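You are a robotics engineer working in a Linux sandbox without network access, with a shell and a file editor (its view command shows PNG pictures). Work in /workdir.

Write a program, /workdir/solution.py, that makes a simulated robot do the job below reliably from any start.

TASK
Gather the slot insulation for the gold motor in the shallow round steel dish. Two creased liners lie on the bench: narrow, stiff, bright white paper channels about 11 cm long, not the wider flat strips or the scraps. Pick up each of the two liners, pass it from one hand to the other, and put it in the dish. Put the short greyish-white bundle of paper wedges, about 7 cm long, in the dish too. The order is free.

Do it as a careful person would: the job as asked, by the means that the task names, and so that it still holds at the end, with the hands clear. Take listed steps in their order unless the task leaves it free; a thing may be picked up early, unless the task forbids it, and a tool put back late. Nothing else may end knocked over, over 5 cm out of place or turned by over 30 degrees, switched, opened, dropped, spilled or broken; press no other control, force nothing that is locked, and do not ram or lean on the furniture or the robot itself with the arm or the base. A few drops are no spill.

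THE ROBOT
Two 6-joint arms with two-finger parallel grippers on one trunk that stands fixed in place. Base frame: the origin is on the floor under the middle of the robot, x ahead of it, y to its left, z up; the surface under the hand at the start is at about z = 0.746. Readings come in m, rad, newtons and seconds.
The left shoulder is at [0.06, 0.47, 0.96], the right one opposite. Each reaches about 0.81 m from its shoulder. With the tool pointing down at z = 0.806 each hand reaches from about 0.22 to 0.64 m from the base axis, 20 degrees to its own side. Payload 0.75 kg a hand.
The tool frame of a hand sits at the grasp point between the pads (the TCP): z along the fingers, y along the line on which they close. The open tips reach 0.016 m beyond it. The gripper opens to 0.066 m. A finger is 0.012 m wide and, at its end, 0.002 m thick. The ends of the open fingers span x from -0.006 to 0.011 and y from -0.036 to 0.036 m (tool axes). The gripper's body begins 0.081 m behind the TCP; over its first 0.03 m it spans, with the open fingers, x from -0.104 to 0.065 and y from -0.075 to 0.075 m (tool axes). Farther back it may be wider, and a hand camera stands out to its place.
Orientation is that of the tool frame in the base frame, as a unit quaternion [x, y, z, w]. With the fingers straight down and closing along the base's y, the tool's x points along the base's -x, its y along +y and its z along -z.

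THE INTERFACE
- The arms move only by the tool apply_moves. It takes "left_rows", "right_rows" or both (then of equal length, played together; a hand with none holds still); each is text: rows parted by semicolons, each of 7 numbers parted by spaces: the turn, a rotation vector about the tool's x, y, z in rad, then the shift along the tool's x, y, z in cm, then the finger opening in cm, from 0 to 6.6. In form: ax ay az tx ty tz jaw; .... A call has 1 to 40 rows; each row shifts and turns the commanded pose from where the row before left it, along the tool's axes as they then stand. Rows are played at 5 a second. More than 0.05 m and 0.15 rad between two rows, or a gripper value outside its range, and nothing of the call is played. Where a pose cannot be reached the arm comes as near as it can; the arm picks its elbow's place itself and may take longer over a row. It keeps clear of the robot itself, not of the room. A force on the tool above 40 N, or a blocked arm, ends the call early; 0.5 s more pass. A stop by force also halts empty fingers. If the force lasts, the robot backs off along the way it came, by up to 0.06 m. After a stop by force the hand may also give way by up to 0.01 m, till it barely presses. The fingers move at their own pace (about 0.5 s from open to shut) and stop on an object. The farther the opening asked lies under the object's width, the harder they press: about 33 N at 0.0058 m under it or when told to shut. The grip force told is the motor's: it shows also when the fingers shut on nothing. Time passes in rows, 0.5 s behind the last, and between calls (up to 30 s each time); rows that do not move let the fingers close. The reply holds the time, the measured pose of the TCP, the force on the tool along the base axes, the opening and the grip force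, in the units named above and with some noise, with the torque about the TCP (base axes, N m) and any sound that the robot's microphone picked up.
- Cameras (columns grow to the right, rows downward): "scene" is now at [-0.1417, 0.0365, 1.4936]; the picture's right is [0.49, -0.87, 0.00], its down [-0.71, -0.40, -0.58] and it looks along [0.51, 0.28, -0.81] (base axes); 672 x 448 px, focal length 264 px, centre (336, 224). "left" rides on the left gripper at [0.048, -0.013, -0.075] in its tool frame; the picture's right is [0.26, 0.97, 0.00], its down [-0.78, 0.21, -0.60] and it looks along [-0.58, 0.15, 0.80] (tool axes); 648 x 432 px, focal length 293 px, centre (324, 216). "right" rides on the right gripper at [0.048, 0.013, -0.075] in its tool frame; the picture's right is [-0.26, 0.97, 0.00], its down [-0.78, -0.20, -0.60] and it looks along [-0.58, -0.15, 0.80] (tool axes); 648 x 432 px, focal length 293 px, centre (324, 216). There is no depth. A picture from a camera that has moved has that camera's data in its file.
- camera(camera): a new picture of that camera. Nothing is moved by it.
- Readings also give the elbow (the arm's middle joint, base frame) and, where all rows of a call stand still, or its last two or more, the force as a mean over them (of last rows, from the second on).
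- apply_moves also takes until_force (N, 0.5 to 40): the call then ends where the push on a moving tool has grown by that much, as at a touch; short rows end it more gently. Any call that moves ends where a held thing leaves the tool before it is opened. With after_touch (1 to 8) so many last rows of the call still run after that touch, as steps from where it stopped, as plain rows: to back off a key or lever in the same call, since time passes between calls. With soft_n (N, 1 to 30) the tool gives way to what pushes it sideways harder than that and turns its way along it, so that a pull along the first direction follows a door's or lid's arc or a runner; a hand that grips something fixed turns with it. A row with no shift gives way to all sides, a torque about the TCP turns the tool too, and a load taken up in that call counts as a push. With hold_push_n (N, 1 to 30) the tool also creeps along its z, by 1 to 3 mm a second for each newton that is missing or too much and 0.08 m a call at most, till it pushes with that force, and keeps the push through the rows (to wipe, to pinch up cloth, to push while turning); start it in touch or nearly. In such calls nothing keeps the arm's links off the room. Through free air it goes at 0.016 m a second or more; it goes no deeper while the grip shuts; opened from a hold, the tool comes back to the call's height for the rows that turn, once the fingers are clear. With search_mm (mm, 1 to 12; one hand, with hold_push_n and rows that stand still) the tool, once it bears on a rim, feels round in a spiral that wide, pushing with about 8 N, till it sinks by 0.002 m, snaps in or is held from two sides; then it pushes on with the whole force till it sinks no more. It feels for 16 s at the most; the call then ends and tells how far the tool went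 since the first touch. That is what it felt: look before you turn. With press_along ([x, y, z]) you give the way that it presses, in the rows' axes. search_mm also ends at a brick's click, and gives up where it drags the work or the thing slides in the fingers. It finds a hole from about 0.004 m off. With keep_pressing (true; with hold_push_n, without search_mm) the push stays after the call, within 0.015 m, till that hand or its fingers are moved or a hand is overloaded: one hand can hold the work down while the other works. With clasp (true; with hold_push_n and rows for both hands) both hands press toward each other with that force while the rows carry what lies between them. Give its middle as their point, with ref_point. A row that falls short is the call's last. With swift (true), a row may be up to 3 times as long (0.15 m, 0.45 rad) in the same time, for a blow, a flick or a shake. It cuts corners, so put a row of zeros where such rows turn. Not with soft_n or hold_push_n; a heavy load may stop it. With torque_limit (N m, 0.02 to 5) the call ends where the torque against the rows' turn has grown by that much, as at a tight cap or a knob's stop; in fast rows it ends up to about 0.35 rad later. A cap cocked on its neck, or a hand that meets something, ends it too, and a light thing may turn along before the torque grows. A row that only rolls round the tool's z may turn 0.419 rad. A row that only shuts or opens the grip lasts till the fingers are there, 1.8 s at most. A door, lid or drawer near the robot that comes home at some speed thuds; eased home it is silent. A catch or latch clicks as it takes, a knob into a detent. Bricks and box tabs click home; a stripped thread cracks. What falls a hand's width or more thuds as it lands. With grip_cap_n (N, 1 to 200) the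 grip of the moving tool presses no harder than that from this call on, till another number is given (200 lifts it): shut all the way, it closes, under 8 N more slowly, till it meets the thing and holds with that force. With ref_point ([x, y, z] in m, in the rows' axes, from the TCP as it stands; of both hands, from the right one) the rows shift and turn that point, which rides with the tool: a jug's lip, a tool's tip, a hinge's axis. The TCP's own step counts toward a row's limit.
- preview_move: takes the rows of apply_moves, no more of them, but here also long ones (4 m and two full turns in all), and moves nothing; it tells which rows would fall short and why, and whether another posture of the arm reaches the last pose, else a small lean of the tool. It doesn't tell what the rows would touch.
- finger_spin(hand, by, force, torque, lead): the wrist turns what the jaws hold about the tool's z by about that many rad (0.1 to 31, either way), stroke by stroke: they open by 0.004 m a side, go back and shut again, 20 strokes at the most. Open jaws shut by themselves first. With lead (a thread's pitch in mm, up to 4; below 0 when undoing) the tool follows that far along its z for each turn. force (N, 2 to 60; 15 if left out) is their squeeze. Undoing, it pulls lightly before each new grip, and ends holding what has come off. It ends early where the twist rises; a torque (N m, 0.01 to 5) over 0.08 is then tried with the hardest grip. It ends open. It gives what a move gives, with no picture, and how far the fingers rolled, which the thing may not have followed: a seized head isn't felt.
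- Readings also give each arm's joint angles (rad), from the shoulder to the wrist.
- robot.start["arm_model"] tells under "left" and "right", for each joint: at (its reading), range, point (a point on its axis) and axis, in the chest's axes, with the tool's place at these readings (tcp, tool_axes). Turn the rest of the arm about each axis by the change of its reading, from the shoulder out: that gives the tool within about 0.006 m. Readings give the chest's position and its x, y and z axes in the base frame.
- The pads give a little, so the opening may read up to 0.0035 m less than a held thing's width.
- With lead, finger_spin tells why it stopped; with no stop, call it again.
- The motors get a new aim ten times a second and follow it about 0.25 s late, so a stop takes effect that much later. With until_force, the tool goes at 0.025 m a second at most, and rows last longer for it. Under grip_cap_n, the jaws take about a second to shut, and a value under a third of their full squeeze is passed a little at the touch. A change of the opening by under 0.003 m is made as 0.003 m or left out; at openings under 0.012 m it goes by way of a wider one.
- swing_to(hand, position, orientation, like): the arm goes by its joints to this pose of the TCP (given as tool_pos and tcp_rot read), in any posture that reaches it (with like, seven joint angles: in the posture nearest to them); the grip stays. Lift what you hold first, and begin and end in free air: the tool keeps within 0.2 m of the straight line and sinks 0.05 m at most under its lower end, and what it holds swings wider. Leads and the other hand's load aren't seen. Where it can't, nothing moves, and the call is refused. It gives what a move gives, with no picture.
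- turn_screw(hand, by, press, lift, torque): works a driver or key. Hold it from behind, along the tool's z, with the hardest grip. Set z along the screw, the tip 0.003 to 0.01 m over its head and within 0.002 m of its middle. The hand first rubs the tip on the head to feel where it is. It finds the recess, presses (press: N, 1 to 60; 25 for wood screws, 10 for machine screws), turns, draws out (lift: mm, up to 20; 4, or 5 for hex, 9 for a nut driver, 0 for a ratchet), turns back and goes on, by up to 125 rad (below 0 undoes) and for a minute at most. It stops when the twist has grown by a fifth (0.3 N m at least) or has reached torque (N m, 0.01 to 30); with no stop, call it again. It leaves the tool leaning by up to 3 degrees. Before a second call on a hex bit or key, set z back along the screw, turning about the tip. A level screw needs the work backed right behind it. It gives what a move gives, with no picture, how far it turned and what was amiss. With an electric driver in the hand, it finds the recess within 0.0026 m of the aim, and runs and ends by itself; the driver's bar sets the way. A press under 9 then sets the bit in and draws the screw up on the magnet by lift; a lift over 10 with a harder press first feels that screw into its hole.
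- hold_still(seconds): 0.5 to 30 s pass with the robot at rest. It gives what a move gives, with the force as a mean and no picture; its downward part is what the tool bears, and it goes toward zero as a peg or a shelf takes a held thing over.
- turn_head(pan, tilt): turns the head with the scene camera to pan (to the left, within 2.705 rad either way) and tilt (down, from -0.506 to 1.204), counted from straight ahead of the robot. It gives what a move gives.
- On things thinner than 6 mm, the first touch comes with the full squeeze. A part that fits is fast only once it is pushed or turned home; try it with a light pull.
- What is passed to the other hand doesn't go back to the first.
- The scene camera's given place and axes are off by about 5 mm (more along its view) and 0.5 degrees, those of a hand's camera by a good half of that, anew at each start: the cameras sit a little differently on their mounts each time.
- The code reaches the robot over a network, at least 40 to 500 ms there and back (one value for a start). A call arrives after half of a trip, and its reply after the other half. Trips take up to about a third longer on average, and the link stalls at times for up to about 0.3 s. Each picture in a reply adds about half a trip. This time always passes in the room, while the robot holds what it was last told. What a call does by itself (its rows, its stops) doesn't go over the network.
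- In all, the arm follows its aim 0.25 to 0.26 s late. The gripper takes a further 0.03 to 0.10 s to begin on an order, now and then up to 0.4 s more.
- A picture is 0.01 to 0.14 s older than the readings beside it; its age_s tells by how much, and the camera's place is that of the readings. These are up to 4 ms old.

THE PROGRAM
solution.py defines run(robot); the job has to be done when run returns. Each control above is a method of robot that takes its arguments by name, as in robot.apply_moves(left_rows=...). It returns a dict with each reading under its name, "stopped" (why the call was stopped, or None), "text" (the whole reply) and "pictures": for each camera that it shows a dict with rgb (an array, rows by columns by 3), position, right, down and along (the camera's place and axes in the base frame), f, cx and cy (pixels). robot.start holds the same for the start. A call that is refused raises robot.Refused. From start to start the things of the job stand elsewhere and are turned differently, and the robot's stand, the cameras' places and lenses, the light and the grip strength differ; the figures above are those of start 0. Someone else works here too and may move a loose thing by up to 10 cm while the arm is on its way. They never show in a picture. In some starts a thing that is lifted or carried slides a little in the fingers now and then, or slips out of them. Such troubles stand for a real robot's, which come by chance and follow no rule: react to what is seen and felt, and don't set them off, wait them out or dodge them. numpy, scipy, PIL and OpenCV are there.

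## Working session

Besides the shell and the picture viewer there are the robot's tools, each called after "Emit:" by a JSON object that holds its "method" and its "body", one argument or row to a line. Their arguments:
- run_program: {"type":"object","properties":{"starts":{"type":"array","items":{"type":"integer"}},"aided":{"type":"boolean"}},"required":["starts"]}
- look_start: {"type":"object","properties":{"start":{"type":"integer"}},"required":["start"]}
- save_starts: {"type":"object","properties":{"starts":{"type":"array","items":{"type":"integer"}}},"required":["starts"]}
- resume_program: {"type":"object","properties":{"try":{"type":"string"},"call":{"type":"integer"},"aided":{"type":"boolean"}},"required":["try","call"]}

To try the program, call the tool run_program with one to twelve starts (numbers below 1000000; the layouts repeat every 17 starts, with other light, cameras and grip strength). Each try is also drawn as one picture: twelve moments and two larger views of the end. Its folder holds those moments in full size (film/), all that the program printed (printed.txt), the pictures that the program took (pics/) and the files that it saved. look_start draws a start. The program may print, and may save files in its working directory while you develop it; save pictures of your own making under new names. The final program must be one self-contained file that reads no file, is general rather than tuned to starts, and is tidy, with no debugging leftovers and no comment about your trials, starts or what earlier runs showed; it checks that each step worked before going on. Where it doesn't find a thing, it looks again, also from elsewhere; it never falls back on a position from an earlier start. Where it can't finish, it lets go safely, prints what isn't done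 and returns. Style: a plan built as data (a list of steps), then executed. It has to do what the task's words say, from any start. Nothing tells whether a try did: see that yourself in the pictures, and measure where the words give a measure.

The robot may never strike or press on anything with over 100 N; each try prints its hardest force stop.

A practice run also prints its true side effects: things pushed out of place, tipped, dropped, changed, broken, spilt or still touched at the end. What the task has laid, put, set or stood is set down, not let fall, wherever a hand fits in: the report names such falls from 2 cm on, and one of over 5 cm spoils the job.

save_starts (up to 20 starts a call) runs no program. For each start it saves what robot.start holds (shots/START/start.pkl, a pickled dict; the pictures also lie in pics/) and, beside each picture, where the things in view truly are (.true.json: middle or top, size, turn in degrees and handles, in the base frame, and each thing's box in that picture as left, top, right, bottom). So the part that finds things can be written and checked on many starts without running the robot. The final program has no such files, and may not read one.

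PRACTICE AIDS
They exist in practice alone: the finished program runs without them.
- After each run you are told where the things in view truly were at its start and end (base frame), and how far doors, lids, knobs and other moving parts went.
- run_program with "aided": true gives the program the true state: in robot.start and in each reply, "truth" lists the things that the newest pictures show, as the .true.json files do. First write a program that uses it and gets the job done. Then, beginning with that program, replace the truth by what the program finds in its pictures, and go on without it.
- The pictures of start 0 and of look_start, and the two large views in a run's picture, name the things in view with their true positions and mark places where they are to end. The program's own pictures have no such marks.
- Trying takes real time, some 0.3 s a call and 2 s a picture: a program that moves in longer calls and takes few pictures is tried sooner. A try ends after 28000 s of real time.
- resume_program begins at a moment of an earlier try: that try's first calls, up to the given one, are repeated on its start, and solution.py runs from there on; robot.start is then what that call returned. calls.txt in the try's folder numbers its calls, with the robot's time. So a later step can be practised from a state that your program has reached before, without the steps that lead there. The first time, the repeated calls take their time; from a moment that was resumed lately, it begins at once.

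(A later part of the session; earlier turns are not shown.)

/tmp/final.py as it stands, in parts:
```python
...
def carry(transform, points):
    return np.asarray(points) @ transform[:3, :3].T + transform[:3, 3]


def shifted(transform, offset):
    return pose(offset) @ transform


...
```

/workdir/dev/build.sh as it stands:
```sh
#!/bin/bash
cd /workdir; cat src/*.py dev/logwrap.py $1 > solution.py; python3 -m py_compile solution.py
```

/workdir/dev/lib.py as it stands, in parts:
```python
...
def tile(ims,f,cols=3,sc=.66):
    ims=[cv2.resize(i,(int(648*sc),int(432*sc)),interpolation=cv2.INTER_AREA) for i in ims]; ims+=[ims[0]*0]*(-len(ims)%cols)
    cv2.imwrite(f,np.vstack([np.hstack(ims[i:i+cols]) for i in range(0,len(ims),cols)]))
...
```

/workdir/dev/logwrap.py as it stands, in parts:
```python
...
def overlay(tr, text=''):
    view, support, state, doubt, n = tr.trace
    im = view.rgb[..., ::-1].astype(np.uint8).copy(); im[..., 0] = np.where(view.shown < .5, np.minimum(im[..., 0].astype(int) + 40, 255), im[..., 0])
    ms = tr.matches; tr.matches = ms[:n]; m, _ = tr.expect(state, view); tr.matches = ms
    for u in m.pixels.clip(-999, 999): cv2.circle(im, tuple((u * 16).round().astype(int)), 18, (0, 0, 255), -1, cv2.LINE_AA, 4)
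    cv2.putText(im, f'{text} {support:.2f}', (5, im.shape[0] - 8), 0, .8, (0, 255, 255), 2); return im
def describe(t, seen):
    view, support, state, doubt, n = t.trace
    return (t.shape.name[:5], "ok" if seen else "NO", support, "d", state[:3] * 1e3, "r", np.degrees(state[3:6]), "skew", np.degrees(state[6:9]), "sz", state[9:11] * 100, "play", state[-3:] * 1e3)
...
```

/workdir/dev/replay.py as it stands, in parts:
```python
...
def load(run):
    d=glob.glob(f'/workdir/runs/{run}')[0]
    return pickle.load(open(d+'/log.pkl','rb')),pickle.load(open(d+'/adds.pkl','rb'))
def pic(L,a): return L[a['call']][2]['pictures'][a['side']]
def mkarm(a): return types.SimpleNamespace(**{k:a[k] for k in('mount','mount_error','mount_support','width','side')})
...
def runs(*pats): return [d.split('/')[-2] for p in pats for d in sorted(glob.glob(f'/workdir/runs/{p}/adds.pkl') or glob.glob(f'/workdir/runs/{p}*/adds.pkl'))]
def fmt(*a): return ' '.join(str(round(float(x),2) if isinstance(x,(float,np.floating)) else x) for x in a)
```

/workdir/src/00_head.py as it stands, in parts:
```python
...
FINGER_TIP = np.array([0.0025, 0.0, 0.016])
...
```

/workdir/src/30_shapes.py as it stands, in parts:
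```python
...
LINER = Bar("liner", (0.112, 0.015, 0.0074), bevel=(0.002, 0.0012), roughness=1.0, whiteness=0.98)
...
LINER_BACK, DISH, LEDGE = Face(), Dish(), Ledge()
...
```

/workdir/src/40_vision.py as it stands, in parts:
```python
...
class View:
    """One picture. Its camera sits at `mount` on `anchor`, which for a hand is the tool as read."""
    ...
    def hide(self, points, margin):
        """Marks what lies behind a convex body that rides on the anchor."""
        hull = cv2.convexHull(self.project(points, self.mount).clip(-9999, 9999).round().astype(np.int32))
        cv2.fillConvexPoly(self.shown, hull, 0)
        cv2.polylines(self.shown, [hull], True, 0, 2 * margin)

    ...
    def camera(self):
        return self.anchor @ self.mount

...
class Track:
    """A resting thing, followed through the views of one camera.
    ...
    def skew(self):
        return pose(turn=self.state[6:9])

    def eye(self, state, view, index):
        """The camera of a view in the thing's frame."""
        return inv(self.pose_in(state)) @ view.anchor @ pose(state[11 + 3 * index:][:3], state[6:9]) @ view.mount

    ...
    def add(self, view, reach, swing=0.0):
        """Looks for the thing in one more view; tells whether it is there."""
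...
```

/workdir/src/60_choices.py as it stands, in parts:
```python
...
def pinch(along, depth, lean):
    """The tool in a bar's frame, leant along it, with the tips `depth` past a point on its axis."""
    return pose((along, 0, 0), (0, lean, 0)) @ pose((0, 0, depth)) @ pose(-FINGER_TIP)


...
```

View /workdir/pics/v.png

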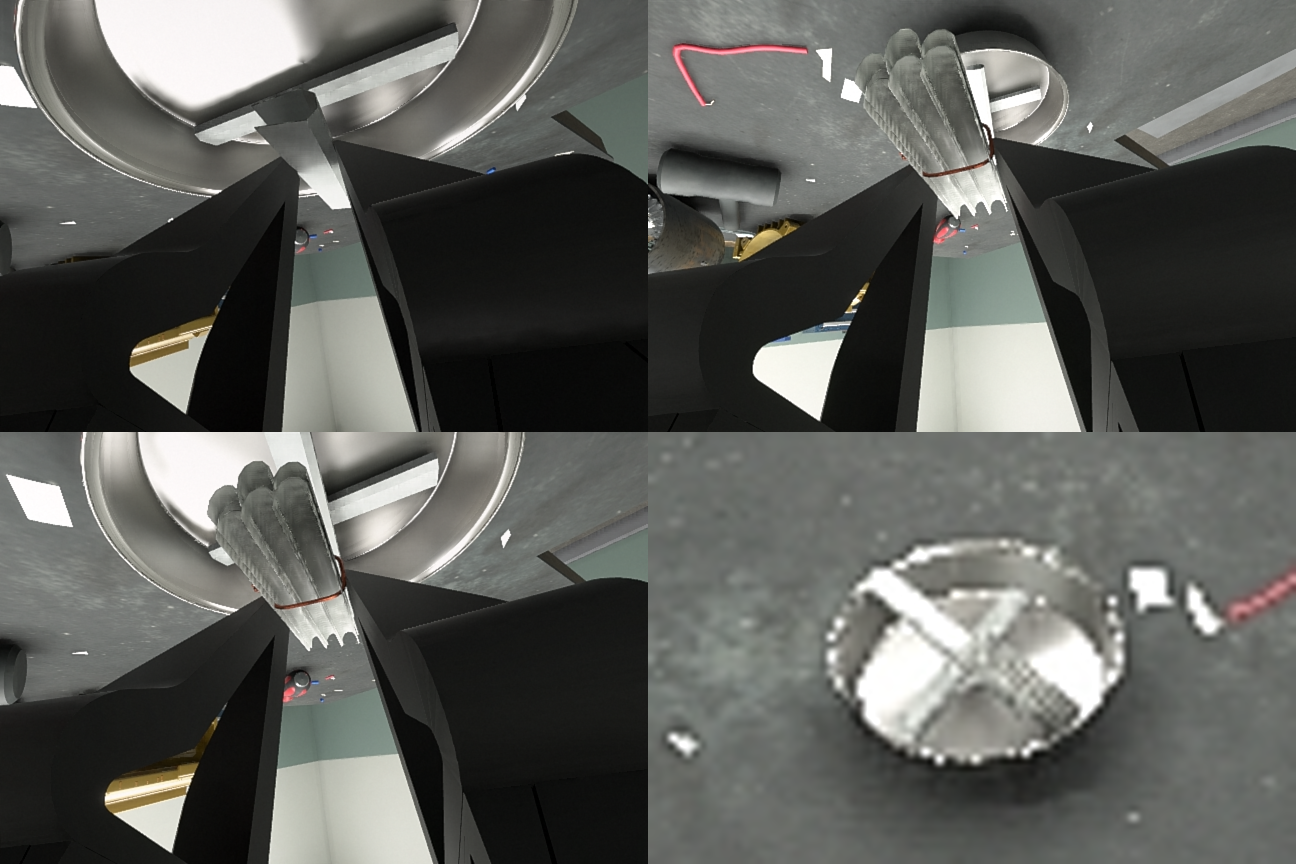

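```bash
cd /workdir; python3 - <<'E'
import cv2,numpy as np
d='runs/059_start50371/'
a=cv2.imread(d+'film/09_267s.png'); print(a.shape); k=a.shape[1]/672
crop=lambda s,k:cv2.resize(s[int(170*k):int(230*k),int(265*k):int(355*k)],(600,400),interpolation=cv2.INTER_CUBIC)
b=cv2.imread(d+'film/11_334s.png')
c=cv2.resize(cv2.imread(d+'pics/161_right.png')[10:170,240:480],(600,400),interpolation=cv2.INTER_CUBIC)
e=cv2.resize(cv2.imread(d+'pics/163_right.png')[0:240,160:520],(600,400),interpolation=cv2.INTER_CUBIC)
cv2.imwrite('pics/v.png',np.vstack([np.hstack([crop(a,k),crop(b,k)]),np.hstack([c,e])]))
E
sed -n 88,112p runs/059_start50371/calls.txt | tr '\n' ';'
```

```text
(400, 640, 3)
88 214.7 s apply_moves;89 216.6 s apply_moves;90 224.3 s apply_moves;91 225.4 s swing_to;92 231.1 s apply_moves;93 231.5 s camera;94 232.3 s camera;95 236.5 s apply_moves;96 236.8 s camera;97 239.4 s apply_moves;98 239.8 s camera;99 241.9 s apply_moves;100 243.4 s apply_moves;101 244.9 s apply_moves;102 246.3 s apply_moves;103 247.8 s apply_moves;104 249.3 s apply_moves;105 250.8 s apply_moves;106 252.2 s apply_moves;107 253.7 s apply_moves;108 255.2 s apply_moves;109 256.6 s apply_moves;110 259.7 s apply_moves;111 266.6 s apply_moves;112 267.7 s swing_to;
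```

View /workdir/pics/v.png

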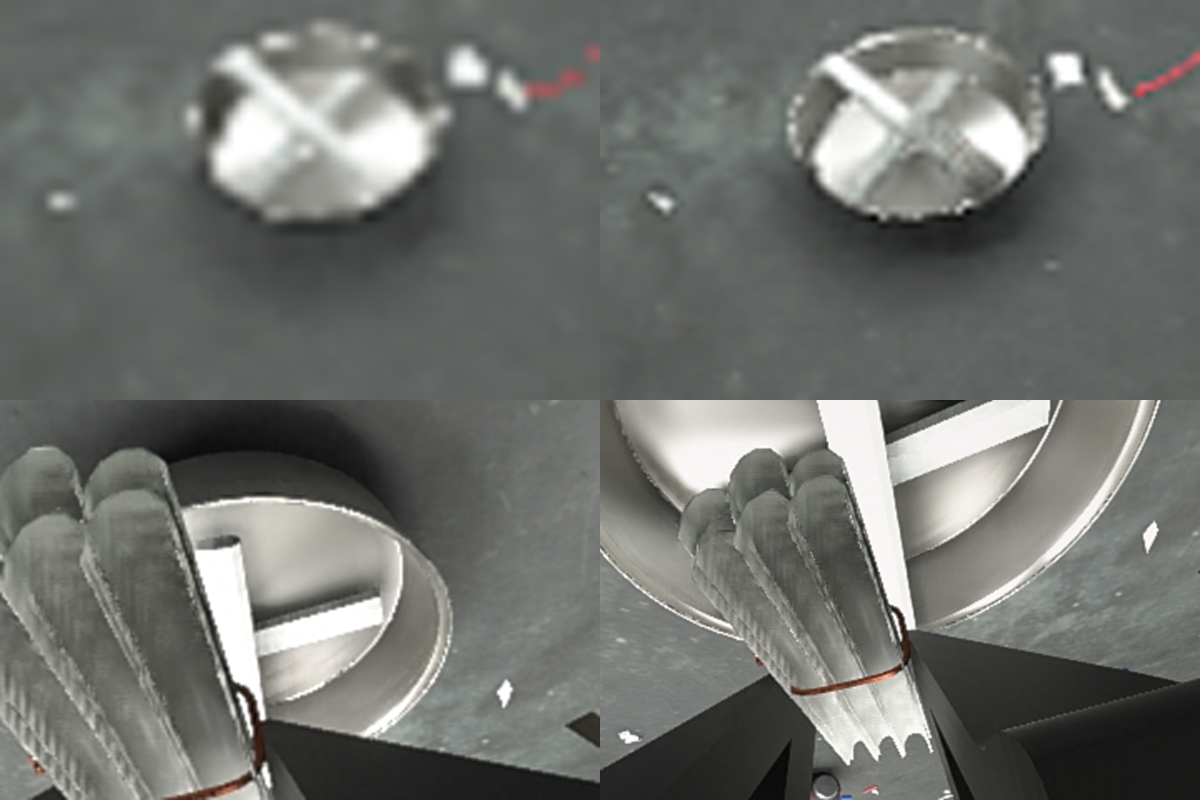

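```bash
cd /workdir; cat > solution.py <<'E'
def run(robot):
    r=robot.hold_still(seconds=0.5)
    print(r["right_tool_pos"],r["right_tcp_rot"],r["right_ft_force"],r["right_grip_width"],r["right_joint angles"])
    robot.camera(camera="right")
E
```

```text
(no output)
```

Emit:
{"method": "resume_program", "body": {
  "try": "059_start50371",
  "call": 98
}}

```text
start 50371: the program ran to its end; ended at 242 s after 2 calls; force stops 0; side effects: liner is still touched; picture: runs/060_start50371/film.png
truly, at the start (base frame, m): creased slot liner middle [0.324, 0.257, 0.744], turned 155.0 degrees; steel parts dish middle [0.49, 0.094, 0.761], turned 98.0 degrees; creased slot liner middle [0.257, -0.017, 0.744], turned -5.0 degrees; short wedge bundle middle [0.392, -0.117, 0.747], turned 93.0 degrees; paper scrap middle [0.458, 0.25, 0.742], turned 93.0 degrees; open varnish can middle [0.542, -0.217, 0.826], turned 113.0 degrees; paper scrap middle [0.549, -0.025, 0.741], turned 93.0 degrees; red wire offcut middle [0.602, -0.074, 0.742], turned 93.0 degrees; paper offcut middle [0.567, 0.005, 0.741], its own corners [[0.553, 0.01, 0.741], [0.556, -0.006, 0.741], [0.581, -0.001, 0.741], [0.578, 0.015, 0.741]], 100% lying open; white wire offcut middle [0.524, -0.338, 0.742], turned 93.0 degrees; flat steel bar middle [0.582, -0.318, 0.746], turned 147.0 degrees
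truly, at the end (base frame, m): creased slot liner middle [0.501, 0.106, 0.794], turned 140.0 degrees; steel parts dish middle [0.49, 0.094, 0.761], turned 98.0 degrees; creased slot liner middle [0.498, 0.103, 0.757], turned -121.0 degrees; short wedge bundle middle [0.392, -0.117, 0.747], turned 93.0 degrees; paper offcut middle [0.567, 0.005, 0.741], its own corners [[0.553, 0.01, 0.741], [0.556, -0.006, 0.741], [0.581, -0.001, 0.741], [0.578, 0.015, 0.741]], 100% lying open; paper scrap middle [0.458, 0.25, 0.742], turned 93.0 degrees; crumpled paper scrap middle [0.721, 0.177, 0.742], turned 113.0 degrees; crumpled paper scrap middle [0.761, 0.112, 0.742], turned 53.0 degrees; open varnish can middle [0.542, -0.217, 0.826], turned 113.0 degrees; blue sleeve offcut middle [0.53, 0.391, 0.743], turned 93.0 degrees; black rubber mallet middle [0.887, -0.058, 0.758], turned 95.0 degrees; red screwdriver middle [0.934, 0.348, 0.756], turned 110.0 degrees
[0.4821, 0.0781, 0.814] [-0.363, 0.858, 0.173, 0.32] [-12.8, -19.0, 5.8] 0.014 [0.92, 0.972, 0.0, 1.009, -0.038, 0.419, 0.148]
```

Emit:
{"method": "resume_program", "body": {
  "try": "059_start50371",
  "call": 108
}}

```text
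start 50371: the program ran to its end; ended at 257 s after 2 calls; force stops 0; side effects: liner is still touched; picture: runs/061_start50371/film.png
truly, at the start (base frame, m): creased slot liner middle [0.324, 0.257, 0.744], turned 155.0 degrees; steel parts dish middle [0.49, 0.094, 0.761], turned 98.0 degrees; creased slot liner middle [0.257, -0.017, 0.744], turned -5.0 degrees; short wedge bundle middle [0.392, -0.117, 0.747], turned 93.0 degrees; paper scrap middle [0.458, 0.25, 0.742], turned 93.0 degrees; open varnish can middle [0.542, -0.217, 0.826], turned 113.0 degrees; paper scrap middle [0.549, -0.025, 0.741], turned 93.0 degrees; red wire offcut middle [0.602, -0.074, 0.742], turned 93.0 degrees; paper offcut middle [0.567, 0.005, 0.741], its own corners [[0.553, 0.01, 0.741], [0.556, -0.006, 0.741], [0.581, -0.001, 0.741], [0.578, 0.015, 0.741]], 100% lying open; white wire offcut middle [0.524, -0.338, 0.742], turned 93.0 degrees; flat steel bar middle [0.582, -0.318, 0.746], turned 147.0 degrees
truly, at the end (base frame, m): creased slot liner middle [0.5, 0.108, 0.772], turned 142.0 degrees; steel parts dish middle [0.49, 0.094, 0.761], turned 98.0 degrees; creased slot liner middle [0.498, 0.103, 0.757], turned -121.0 degrees; short wedge bundle middle [0.392, -0.117, 0.747], turned 93.0 degrees; paper scrap middle [0.458, 0.25, 0.742], turned 93.0 degrees; open varnish can middle [0.542, -0.217, 0.826], turned 113.0 degrees; black rubber mallet middle [0.887, -0.058, 0.758], turned 95.0 degrees; paper scrap middle [0.472, 0.444, 0.742], turned 93.0 degrees; flat steel bar middle [0.582, -0.318, 0.746], turned 147.0 degrees; red screwdriver middle [0.934, 0.348, 0.756], turned 110.0 degrees
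[0.4826, 0.08, 0.783] [-0.36, 0.857, 0.176, 0.324] [-9.0, -13.3, 10.6] 0.014 [0.922, 1.033, 0.0, 0.998, -0.051, 0.356, 0.166]
```

Emit:
{"method": "resume_program", "body": {
  "try": "059_start50371",
  "call": 109
}}

```text
start 50371: the program ran to its end; ended at 259 s after 2 calls; force stops 0; side effects: parts dish is still touched; picture: runs/062_start50371/film.png
truly, at the start (base frame, m): creased slot liner middle [0.324, 0.257, 0.744], turned 155.0 degrees; steel parts dish middle [0.49, 0.094, 0.761], turned 98.0 degrees; creased slot liner middle [0.257, -0.017, 0.744], turned -5.0 degrees; short wedge bundle middle [0.392, -0.117, 0.747], turned 93.0 degrees; paper scrap middle [0.458, 0.25, 0.742], turned 93.0 degrees; open varnish can middle [0.542, -0.217, 0.826], turned 113.0 degrees; paper scrap middle [0.549, -0.025, 0.741], turned 93.0 degrees; red wire offcut middle [0.602, -0.074, 0.742], turned 93.0 degrees; paper offcut middle [0.567, 0.005, 0.741], its own corners [[0.553, 0.01, 0.741], [0.556, -0.006, 0.741], [0.581, -0.001, 0.741], [0.578, 0.015, 0.741]], 100% lying open; white wire offcut middle [0.524, -0.338, 0.742], turned 93.0 degrees; flat steel bar middle [0.582, -0.318, 0.746], turned 147.0 degrees
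truly, at the end (base frame, m): creased slot liner middle [0.5, 0.107, 0.772], turned 144.0 degrees; steel parts dish middle [0.49, 0.094, 0.761], turned 98.0 degrees; creased slot liner middle [0.498, 0.103, 0.757], turned -120.0 degrees; short wedge bundle middle [0.392, -0.117, 0.747], turned 93.0 degrees; paper offcut middle [0.567, 0.005, 0.741], its own corners [[0.553, 0.01, 0.741], [0.556, -0.006, 0.741], [0.581, -0.001, 0.741], [0.578, 0.015, 0.741]], 100% lying open; paper scrap middle [0.458, 0.25, 0.742], turned 93.0 degrees; open varnish can middle [0.542, -0.217, 0.826], turned 113.0 degrees; black rubber mallet middle [0.887, -0.058, 0.758], turned 95.0 degrees; paper scrap middle [0.472, 0.444, 0.742], turned 93.0 degrees; flat steel bar middle [0.582, -0.318, 0.746], turned 147.0 degrees; red screwdriver middle [0.934, 0.348, 0.756], turned 110.0 degrees
[0.4817, 0.0783, 0.7756] [-0.361, 0.859, 0.173, 0.32] [-8.3, -12.8, 6.9] 0.0221 [0.92, 1.045, 0.0, 0.998, -0.052, 0.356, 0.166]
```

Emit:
{"method": "resume_program", "body": {
  "try": "059_start50371",
  "call": 110
}}

```text
start 50371: the program ran to its end; ended at 262 s after 2 calls; force stops 0; side effects: none; picture: runs/063_start50371/film.png
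truly, at the start (base frame, m): creased slot liner middle [0.324, 0.257, 0.744], turned 155.0 degrees; steel parts dish middle [0.49, 0.094, 0.761], turned 98.0 degrees; creased slot liner middle [0.257, -0.017, 0.744], turned -5.0 degrees; short wedge bundle middle [0.392, -0.117, 0.747], turned 93.0 degrees; paper scrap middle [0.458, 0.25, 0.742], turned 93.0 degrees; open varnish can middle [0.542, -0.217, 0.826], turned 113.0 degrees; paper scrap middle [0.549, -0.025, 0.741], turned 93.0 degrees; red wire offcut middle [0.602, -0.074, 0.742], turned 93.0 degrees; paper offcut middle [0.567, 0.005, 0.741], its own corners [[0.553, 0.01, 0.741], [0.556, -0.006, 0.741], [0.581, -0.001, 0.741], [0.578, 0.015, 0.741]], 100% lying open; white wire offcut middle [0.524, -0.338, 0.742], turned 93.0 degrees; flat steel bar middle [0.582, -0.318, 0.746], turned 147.0 degrees
truly, at the end (base frame, m): creased slot liner middle [0.5, 0.107, 0.772], turned 144.0 degrees; steel parts dish middle [0.49, 0.094, 0.761], turned 98.0 degrees; creased slot liner middle [0.498, 0.103, 0.757], turned -121.0 degrees; short wedge bundle middle [0.392, -0.117, 0.747], turned 93.0 degrees; paper offcut middle [0.567, 0.005, 0.741], its own corners [[0.553, 0.01, 0.741], [0.556, -0.006, 0.741], [0.581, -0.001, 0.741], [0.578, 0.015, 0.741]], 100% lying open; paper scrap middle [0.458, 0.25, 0.742], turned 93.0 degrees; crumpled paper scrap middle [0.721, 0.177, 0.742], turned 113.0 degrees; open varnish can middle [0.542, -0.217, 0.826], turned 113.0 degrees; crumpled paper scrap middle [0.761, 0.112, 0.742], turned 53.0 degrees; paper scrap middle [0.773, 0.023, 0.741], turned 93.0 degrees; blue sleeve offcut middle [0.53, 0.391, 0.743], turned 93.0 degrees; paper scrap middle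 [0.472, 0.444, 0.742], turned 93.0 degrees; black rubber mallet middle [0.887, -0.058, 0.758], turned 95.0 degrees; red screwdriver middle [0.934, 0.348, 0.756], turned 110.0 degrees
[0.4806, 0.0778, 0.8716] [-0.359, 0.861, 0.172, 0.317] [-0.5, -0.1, -9.4] 0.0221 [0.922, 0.88, 0.0, 0.981, -0.038, 0.545, 0.155]
```

```bash
cd /workdir; cp bak/solution_final_059.py solution.py; python3 - <<'E'
import cv2,numpy as np,glob
ims=[cv2.imread(sorted(glob.glob(f'runs/{r}_start50371/pics/*_right.png'))[-1]) for r in ('060','061','062','063')]
cv2.imwrite('pics/v.png',np.vstack([np.hstack(ims[:2]),np.hstack(ims[2:])]))
E
```

```text
(no output)
```

View /workdir/pics/v.png

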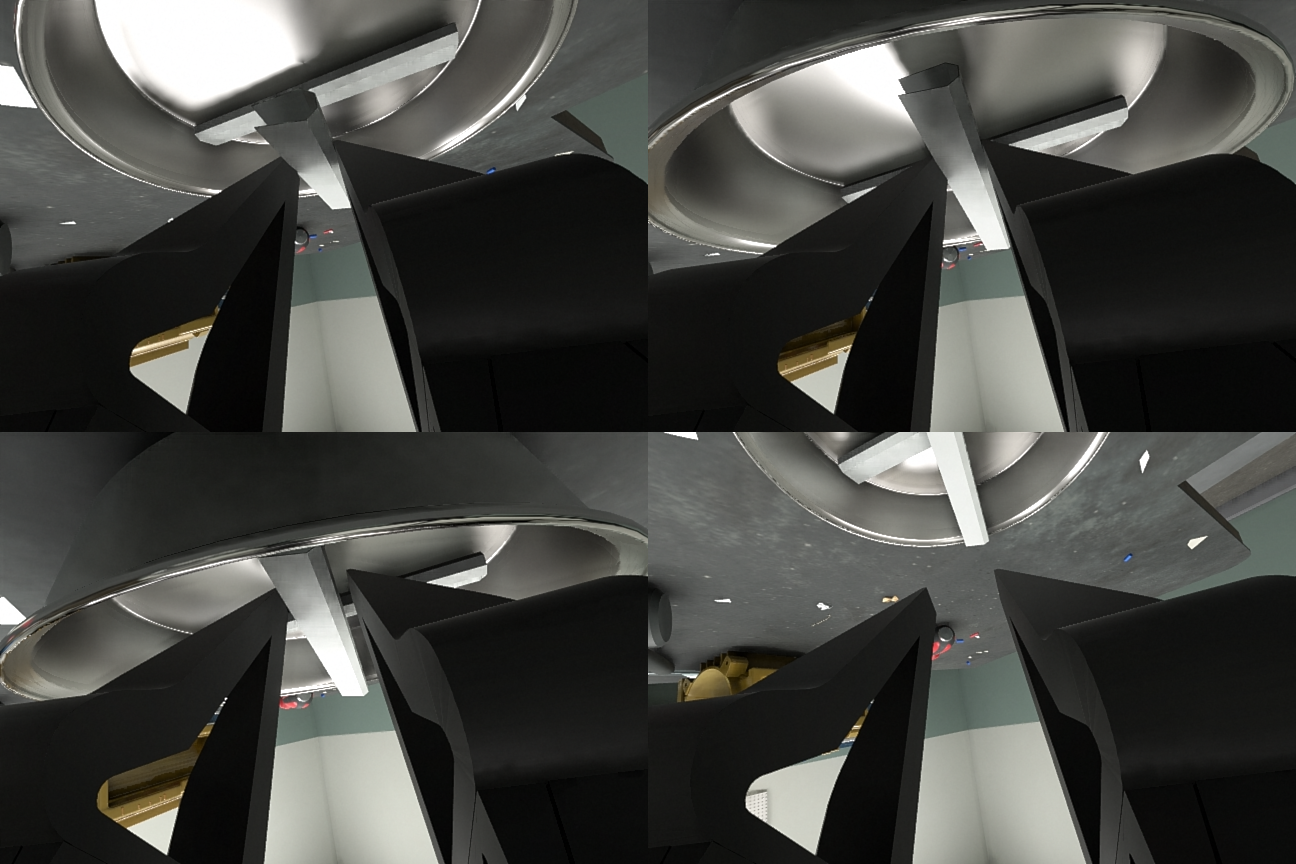

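```bash
cd /workdir; bash dev/build.sh; cat dev/replay.py dev/lib.py dev/ov.py
```

```text
from lib import *
import types
_w=open('/workdir/dev/logwrap.py').read()
exec(_w[_w.index('def overlay'):_w.index('_vinit =')])
SH={s.name:s for s in(LINER,BUNDLE,DISH)}
def load(run):
    d=glob.glob(f'/workdir/runs/{run}')[0]
    return pickle.load(open(d+'/log.pkl','rb')),pickle.load(open(d+'/adds.pkl','rb'))
def pic(L,a): return L[a['call']][2]['pictures'][a['side']]
def mkarm(a): return types.SimpleNamespace(**{k:a[k] for k in('mount','mount_error','mount_support','width','side')})
def mkview(L,a):
    v=View(pic(L,a),mkarm(a))
    if a['callers'][0] in('check_hold','look_at_load'): v.anchor=np.eye(4)
    elif a['load']: v.hide(carry(inv(a['load'][1]),SH[a['load'][0]].points),8)
    return v
def runs(*pats): return [d.split('/')[-2] for p in pats for d in sorted(glob.glob(f'/workdir/runs/{p}/adds.pkl') or glob.glob(f'/workdir/runs/{p}*/adds.pkl'))]
def fmt(*a): return ' '.join(str(round(float(x),2) if isinstance(x,(float,np.floating)) else x) for x in a)
import glob,pickle,json,sys,time
exec(''.join(open(f).read() for f in sorted(glob.glob('/workdir/src/*.py'))))
np.set_printoptions(precision=1,suppress=True,linewidth=200)
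class FakeRobot:
    Refused=RuntimeError
    def __init__(s,start): s.start=start
def tile(ims,f,cols=3,sc=.66):
    ims=[cv2.resize(i,(int(648*sc),int(432*sc)),interpolation=cv2.INTER_AREA) for i in ims]; ims+=[ims[0]*0]*(-len(ims)%cols)
    cv2.imwrite(f,np.vstack([np.hstack(ims[i:i+cols]) for i in range(0,len(ims),cols)]))
def note(*a): pass
import sys,glob,cv2,numpy as np
run=sys.argv[1];cols=int(sys.argv[2]);sc=float(sys.argv[3]);ns=[]
for a in sys.argv[4:]:
    p=list(map(int,a.split('-')));ns+=range(p[0],p[-1]+1)
fs=sorted(glob.glob(f'runs/{run}*/**/ov*.jpg',recursive=True))
if ns: fs=[f for f in fs if int(f[-7:-4]) in ns]
ims=[cv2.resize(cv2.imread(f),(int(648*sc),int(432*sc)),interpolation=cv2.INTER_AREA) for f in fs];ims+=[ims[0]*0]*(-len(ims)%cols)
cv2.imwrite('pics/v.png',np.vstack([np.hstack(ims[i:i+cols]) for i in range(0,len(ims),cols)]))
```

Emit:
{"method": "run_program", "body": {
  "starts": [50371,214361,978764]
}}

```text
start 50371: the program ran to its end; ended at 330 s after 144 calls; force stops 0; side effects: none; picture: runs/064_start50371/film.png
truly, at the start (base frame, m): creased slot liner middle [0.324, 0.257, 0.744], turned 155.0 degrees; steel parts dish middle [0.49, 0.094, 0.761], turned 98.0 degrees; creased slot liner middle [0.257, -0.017, 0.744], turned -5.0 degrees; short wedge bundle middle [0.392, -0.117, 0.747], turned 93.0 degrees; paper scrap middle [0.458, 0.25, 0.742], turned 93.0 degrees; open varnish can middle [0.542, -0.217, 0.826], turned 113.0 degrees; paper scrap middle [0.549, -0.025, 0.741], turned 93.0 degrees; red wire offcut middle [0.602, -0.074, 0.742], turned 93.0 degrees; paper offcut middle [0.567, 0.005, 0.741], its own corners [[0.553, 0.01, 0.741], [0.556, -0.006, 0.741], [0.581,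 -0.001, 0.741], [0.578, 0.015, 0.741]], 100% lying open; white wire offcut middle [0.524, -0.338, 0.742], turned 93.0 degrees; flat steel bar middle [0.582, -0.318, 0.746], turned 147.0 degrees
truly, at the end (base frame, m): creased slot liner middle [0.485, 0.096, 0.764], turned 143.0 degrees; steel parts dish middle [0.49, 0.094, 0.761], turned 98.0 degrees; creased slot liner middle [0.494, 0.105, 0.757], turned -120.0 degrees; short wedge bundle middle [0.476, 0.078, 0.772], turned 142.0 degrees; flat liner blank middle [0.427, -0.481, 0.741], its own corners [[0.443, -0.425, 0.741], [0.409, -0.425, 0.741], [0.411, -0.537, 0.741], [0.445, -0.537, 0.741]], 100% lying open; flat liner blank middle [0.434, -0.616, 0.741], its own corners [[0.445, -0.558, 0.741], [0.411, -0.562, 0.741], [0.422, -0.673, 0.741], [0.456, -0.67, 0.741]], 100% lying open; wooden tamping stick middle [0.539, -0.472, 0.747], turned 77.0 degrees; white wire offcut middle [0.524, -0.338, 0.742], turned 93.0 degrees; open varnish can middle [0.542, -0.217, 0.826], turned 113.0 degrees; flux tin lid middle [0.661, -0.575, 0.795], turned -107.0 degrees; flat steel bar middle [0.582, -0.318, 0.746], turned 147.0 degrees
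Both liners and the wedge bundle are in the dish.

start 214361: the program ran to its end; ended at 311 s after 170 calls; force stops 0; side effects: none; picture: runs/064_start214361/film.png
truly, at the start (base frame, m): creased slot liner middle [0.33, 0.139, 0.759], turned -111.0 degrees; steel parts dish middle [0.558, -0.027, 0.776], turned -107.0 degrees; creased slot liner middle [0.38, 0.046, 0.759], turned 88.0 degrees; short wedge bundle middle [0.501, -0.143, 0.762], turned 86.0 degrees; open varnish can middle [0.638, -0.26, 0.84], turned 106.0 degrees
truly, at the end (base frame, m): creased slot liner middle [0.57, -0.037, 0.772], turned -48.0 degrees; steel parts dish middle [0.558, -0.027, 0.776], turned -107.0 degrees; creased slot liner middle [0.552, -0.019, 0.772], turned 132.0 degrees; short wedge bundle middle [0.553, -0.033, 0.782], turned 131.0 degrees; flat liner blank middle [0.492, -0.509, 0.755], its own corners [[0.515, -0.455, 0.755], [0.481, -0.451, 0.755], [0.469, -0.562, 0.755], [0.503, -0.566, 0.755]], 100% lying open; flat liner blank middle [0.483, -0.643, 0.755], its own corners [[0.501, -0.588, 0.755], [0.467, -0.587, 0.755], [0.465, -0.699, 0.755], [0.499, -0.7, 0.755]], 100% lying open; wooden tamping stick middle [0.604, -0.514, 0.762], turned 71.0 degrees; white wire offcut middle [0.605, -0.379, 0.756], turned 86.0 degrees
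Setback in hand_over: the right arm fell short
Both liners and the wedge bundle are in the dish.

start 978764: the program ran to its end; ended at 379 s after 174 calls; force stops 0; side effects: none; picture: runs/064_start978764/film.png
truly, at the start (base frame, m): creased slot liner middle [0.35, 0.123, 0.761], turned 68.0 degrees; steel parts dish middle [0.535, 0.083, 0.778], turned -19.0 degrees; creased slot liner middle [0.357, 0.055, 0.761], turned 90.0 degrees; short wedge bundle middle [0.524, -0.173, 0.764], turned 87.0 degrees; open varnish can middle [0.663, -0.287, 0.842], turned 107.0 degrees; paper scrap middle [0.689, -0.097, 0.758], turned 87.0 degrees; paper offcut middle [0.71, -0.069, 0.757], its own corners [[0.697, -0.063, 0.757], [0.698, -0.079, 0.757], [0.723, -0.076, 0.757], [0.722, -0.06, 0.757]], 100% lying open
truly, at the end (base frame, m): creased slot liner middle [0.536, 0.083, 0.78], turned 142.0 degrees; steel parts dish middle [0.535, 0.083, 0.778], turned -19.0 degrees; creased slot liner middle [0.543, 0.09, 0.774], turned 60.0 degrees; short wedge bundle middle [0.536, 0.081, 0.791], turned -130.0 degrees; flat liner blank middle [0.521, -0.538, 0.757], its own corners [[0.543, -0.484, 0.757], [0.509, -0.481, 0.757], [0.499, -0.592, 0.757], [0.533, -0.595, 0.757]], 100% lying open; flat liner blank middle [0.514, -0.673, 0.757], its own corners [[0.531, -0.617, 0.757], [0.497, -0.617, 0.757], [0.497, -0.729, 0.757], [0.531, -0.729, 0.757]], 100% lying open; wooden tamping stick middle [0.633, -0.541, 0.764], turned 71.0 degrees; white wire offcut middle [0.632, -0.406, 0.758], turned 87.0 degrees
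Both liners and the wedge bundle are in the dish.
```

```bash
cd /workdir; python3 dev/health.py 064; grep -A22 "hand_over right" runs/064_start50371/notes.txt
```

```text
064_start214361 pL1 hR1 dR1 pL0 hR0 ! hR0 dR0 pR2 dR2 | 75 SETBACK the right arm fell short; #18 hand liner 0.73 d34 sk3 sz16; 137 touch [-6.2  2.7 -5.4]; 148 touch [-1.4  1.4 -6.3]
064_start50371 pR0 hL0 dL0 pL1 hR1 dR1 pR2 dR2 | #20 put_ liner 0.73 d1 sk0 sz-6
064_start978764 pR1 hL1 dL1 pL0 hR0 dR0 pR2 BR2 pL2 dL2 | 120 touch [ 1.1 -2.9 -5.6]
 70 165s hand_over right 1
 70 meet [340.  -50.  960.4] 15.0 lean -41.0
 72 travel left arch 0.0 off [-2.6 -1.2 -2.7] [-50.  -48.   97.3  31.5 -53.3  70.6]
 74 travel right arch 0.16 off [-0.9  0.4 -2.2] [ 45.  -64.4 135.1 -35.3 -74.3 101. ]
 75 #16 liner ok 0.99 d [43.4 -4.4 -7.9] r [-4.8  3.1  2.1] skew [ 1.5 -0.6 -2.2] sz [-0.  -6.1] play [ 0.1  0.  -0. ]
 77 #17 liner ok 1.0 d [32.  -8.8 -6.1] r [-7.6  5.3  2.1] skew [ 2.2  0.7 -3.1] sz [-0.  -8.5] play [-0.4  0.1 -0.1]
 80 #18 liner ok 0.94 d [31.1 -8.9 -5.5] r [-8.2  5.6  1.8] skew [ 1.9  0.9 -3.3] sz [ 0.  -8.7] play [-0.4  0.  -0.2]
 82 take [ 0.2 -0.1 -0.1] [ 0.  -0.1  0.1]
 83 closed right 14.0 15.4
 86 travel left arch 0.0 off [-0.5 -0.9  0.7] [ -0.1 -95.7  92.7  -0.1  93.   -0.5]
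 87 219s put_in_dish right 1
 88 travel right arch 0.08 off [ 0.1  1.8 -0.7] [ 54.1 -54.8  89.4 -10.3  14.5  13.2]
 89 #19 dish ok 0.98 d [ 8.1 -2.  -0.1] r [ 0.5 -0.3 -0. ] skew [ 2.2  1.2 -2.4] sz [-0.  -0.3] play [ 0.  0. -0.]
 90 #20 liner ok 0.73 d [ 1.2 -0.1  0.8] r [-1.6 -0.3 -0. ] skew [-0. -0. -0.] sz [-0.  -6.5] play [-0.   1.1 -0.1]
 92 #21 dish ok 0.95 d [ 3.9  6.5 -1.2] r [ 0.8 -0.1 -0. ] skew [ 0.3  0.9 -4.5] sz [ 0.1 -0.1] play [ 0.2 -0.2 -0. ]
 94 #22 dish ok 0.89 d [ 4.2  6.7 -1.6] r [ 0.7 -0.3 -0. ] skew [ 0.3  0.9 -4.5] sz [0.3 0.1] play [-0.2  0.  -0.1]
101 lower [-0.4  0.6  0.4] lag 0.0 Fz 7.5 5.5
101 placed [ -0.4  -0.7 -11.5] wanted [  0.    0.  -11.1] [ 53.3 -18.9  45.1  -6.5  22.   12.4]
105 travel right arch 0.08 off [ 1.4 -1.2  2.4] [ -0.3 -95.8  92.4   0.   92.6   0.1]
106 257s pick_up right 2
107 travel right arch 0.0 off [ 0.3  1.4 -0.6] [ 71.  -57.4 105.  -54.9  42.2 111.7]
108 #23 wedge ok 0.87 d [  4.6  -3.8 -10.4] r [0.2 0.4 2.2] skew [-1.  -2.4 -0.1] sz [-0.6 -0.3] play [-0.   0.  -0.1]
110 #24 wedge ok 0.81 d [  8.4  -4.7 -10.1] r [ 0.2 -0.   2.5] skew [-0.6 -3.4 -0.5] sz [-0.7  1.3] play [0.3 0.  0. ]
```

```bash
cd /workdir; cat runs/059_start50371/pics/103_right.json; cat > dev/t_059.py <<'E'
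from replay import *
from PIL import Image
L,A=load('064_start50371')
def P(n,run='059_start50371'):
    f=f'/workdir/runs/{run}/pics/{n:03}_right'; p=json.load(open(f+'.json')); p['rgb']=np.array(Image.open(f+'.png').convert('RGB')); return p
if __name__=='__main__':
    ims=[]
    t=Track(LINER_BACK,A[15]['guess'],(0.02,)*3,(0.07,)*3)
    for n,a in zip((103,105,108),A[15:18]):
        v=View(P(n),mkarm(a)); s=t.add(v,*a['args'][0]); print(fmt(*describe(t,s))); ims.append(overlay(t,str(n)))
    g=inv(t.pose)@v.anchor@t.skew
    along,_,depth=carry(g,FINGER_TIP); lean=np.arctan2(-g[2,0],g[2,2]); print(along,depth,np.degrees(lean),carry(A[18]['load'][1],FINGER_TIP)*1e3)
    grip=shifted(pinch(along,0,lean),(0,0,depth))
    t=Track(DISH,A[18]['guess'],(0.02,0.02,0.012),(0.02,0.02,0.001))
    for n,a in zip((118,122,124),(A[18],A[20],A[21])):
        v=View(P(n),mkarm(a)); v.hide(carry(inv(grip),LINER.points),8); s=t.add(v,*a['args'][0]); print(fmt(*describe(t,s))); ims.append(overlay(t,str(n)))
    print((inv(t.pose)@v.anchor@t.skew@inv(grip))[:3,3]*1e3)
    t=Track(LINER_BACK,inv(grip),(0.008,0.0003,0.003),(0.04,0.08,0.02),skew_doubt=0.003)
    v=View(P(119),mkarm(A[19])); v.anchor=np.eye(4); s=t.add(v,0.012); print(fmt(*describe(t,s))); o=overlay(t,'119'); ims.append(cv2.resize(o[60:240,180:450],(648,432),interpolation=cv2.INTER_CUBIC))
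    o=cv2.imread('runs/064_start50371/ov020.jpg'); ims.append(cv2.resize(o[60:240,180:450],(648,432),interpolation=cv2.INTER_CUBIC))
    tile(ims,'pics/v.png',3,.8)
E
python3 dev/t_059.py
```

```text
{"position": [0.2, -0.1733, 0.9666], "right": [0.2491, -0.0599, 0.9666], "down": [0.6372, -0.7415, -0.2101], "along": [0.7294, 0.6682, -0.1466], "f": 293.0, "cx": 324.0, "cy": 216.0, "age_s": 0.088}liner ok 0.97 d [ 10.6 -19.4  -1.9] r [-4.2  1.8  3. ] skew [ 1.2 -0.2 -2.4] sz [0. 0.] play [0. 0. 0.]
liner ok 0.97 d [ 12.  -21.5  -1.2] r [-2.7  0.5  2.6] skew [ 1.1 -1.5 -2.7] sz [0.  0.2] play [ 0.3 -0.3  0.3]
liner ok 0.78 d [ 12.7 -16.   -0.8] r [-2.9  2.2  2.1] skew [ 1.2  0.8 -3.2] sz [0.1 2.7] play [-0.6 -0.5 -1.2]
0.010942223854786342 0.0025528190924248868 -40.67867313004644 [8.4 0.  7.1]
dish ok 0.94 d [ 8.4 -1.3 -0.3] r [ 0.5 -0.4 -0. ] skew [ 2.3  1.  -2.6] sz [-0.  -0.5] play [ 0.  0. -0.]
dish ok 0.87 d [ 5.   6.7 -0.9] r [ 0.9 -0.   0. ] skew [ 0.5  0.6 -4.2] sz [0.1 0.1] play [ 0.2 -0.2  0. ]
dish ok 0.87 d [ 4.9  6.3 -1.2] r [ 0.7 -0.1  0. ] skew [ 0.5  0.8 -4.3] sz [0.2 0. ] play [-0.2  0.2 -0. ]
[  3.1  -2.1 -43.5]
liner ok 0.7 d [-0.5 -0.   1.1] r [-0.2  1.  -0.8] skew [ 0. -0.  0.] sz [ 0.  -7.5] play [ 0.   0.3 -0.1]
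```

View /workdir/pics/v.png

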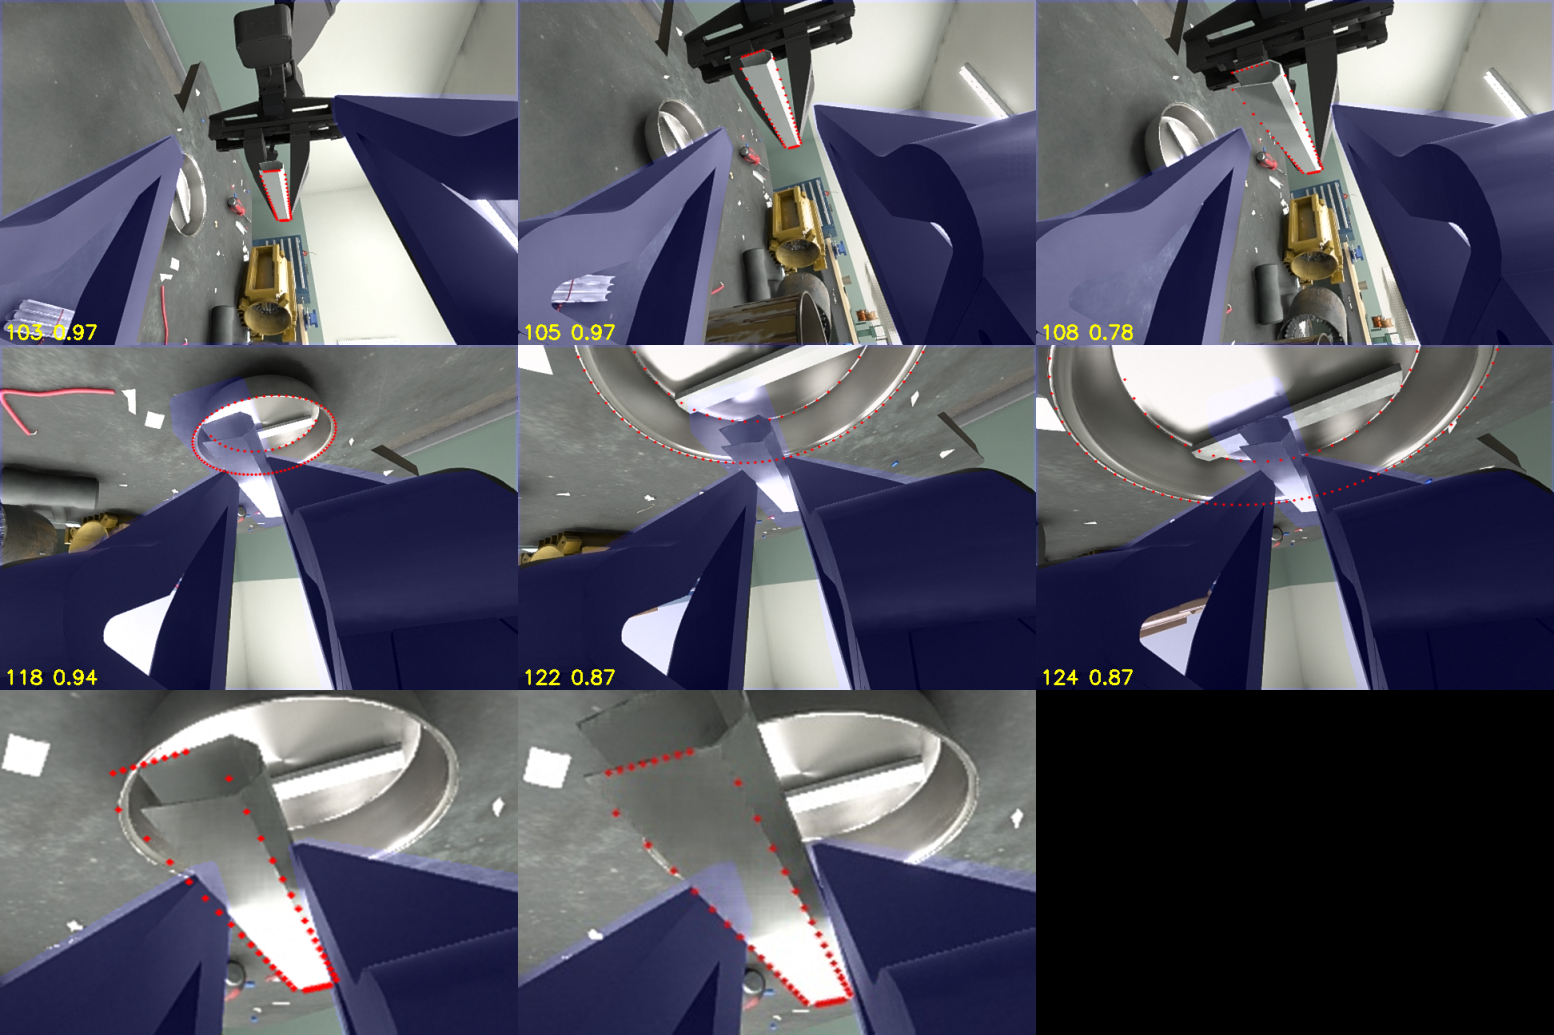

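```bash
cd /workdir; nproc; cat > dev/mk_takes.py <<'E'
from replay import *
from multiprocessing import Pool
def one(r):
    try: L,A=load(r)
    except Exception: return []
    out=[]
    for i,a in enumerate(A):
        if a['callers'][0]=='look_at_load' and i>=4 and A[i-1]['shape']=='dish' and A[i-2]['callers'][1]=='hand_over':
            vs=[b for b in A[:i-1] if b['track']==A[i-2]['track']]
            out.append(dict(name=f'{r}#{i+1}',views=[(pic(L,b),b) for b in vs],held=(pic(L,a),a),grip=a['load'][1]))
    return out
rs=[r for r in runs('0') if int(r[:3])>=25]
with Pool(2) as p: T=sum(p.map(one,rs),[])
import t_059
L,A=t_059.L,t_059.A
T.append(dict(name='059_start50371#0',views=[(t_059.P(n),a) for n,a in zip((103,105,108),A[15:18])],held=(t_059.P(119),A[19]),grip=A[19]['load'][1]))
pickle.dump(T,open('/tmp/takes.pkl','wb'))
leans=np.array([np.degrees(np.arctan2(-t['grip'][2,0],t['grip'][2,2])) for t in T])
print(len(T),np.histogram(leans,np.arange(-50,-5,5)))
E
sed -i 's/^from replay/import sys; sys.path.insert(0,"\/workdir\/dev")\nfrom replay/' dev/mk_takes.py; python3 dev/mk_takes.py; ls -la /tmp/takes.pkl
```

```text
2
189 (array([12, 20, 49, 27, 28, 34, 15,  4]), array([-50, -45, -40, -35, -30, -25, -20, -15, -10]))
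-rw-r--r-- 1 agent agent 635646335 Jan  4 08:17 /tmp/takes.pkl
```

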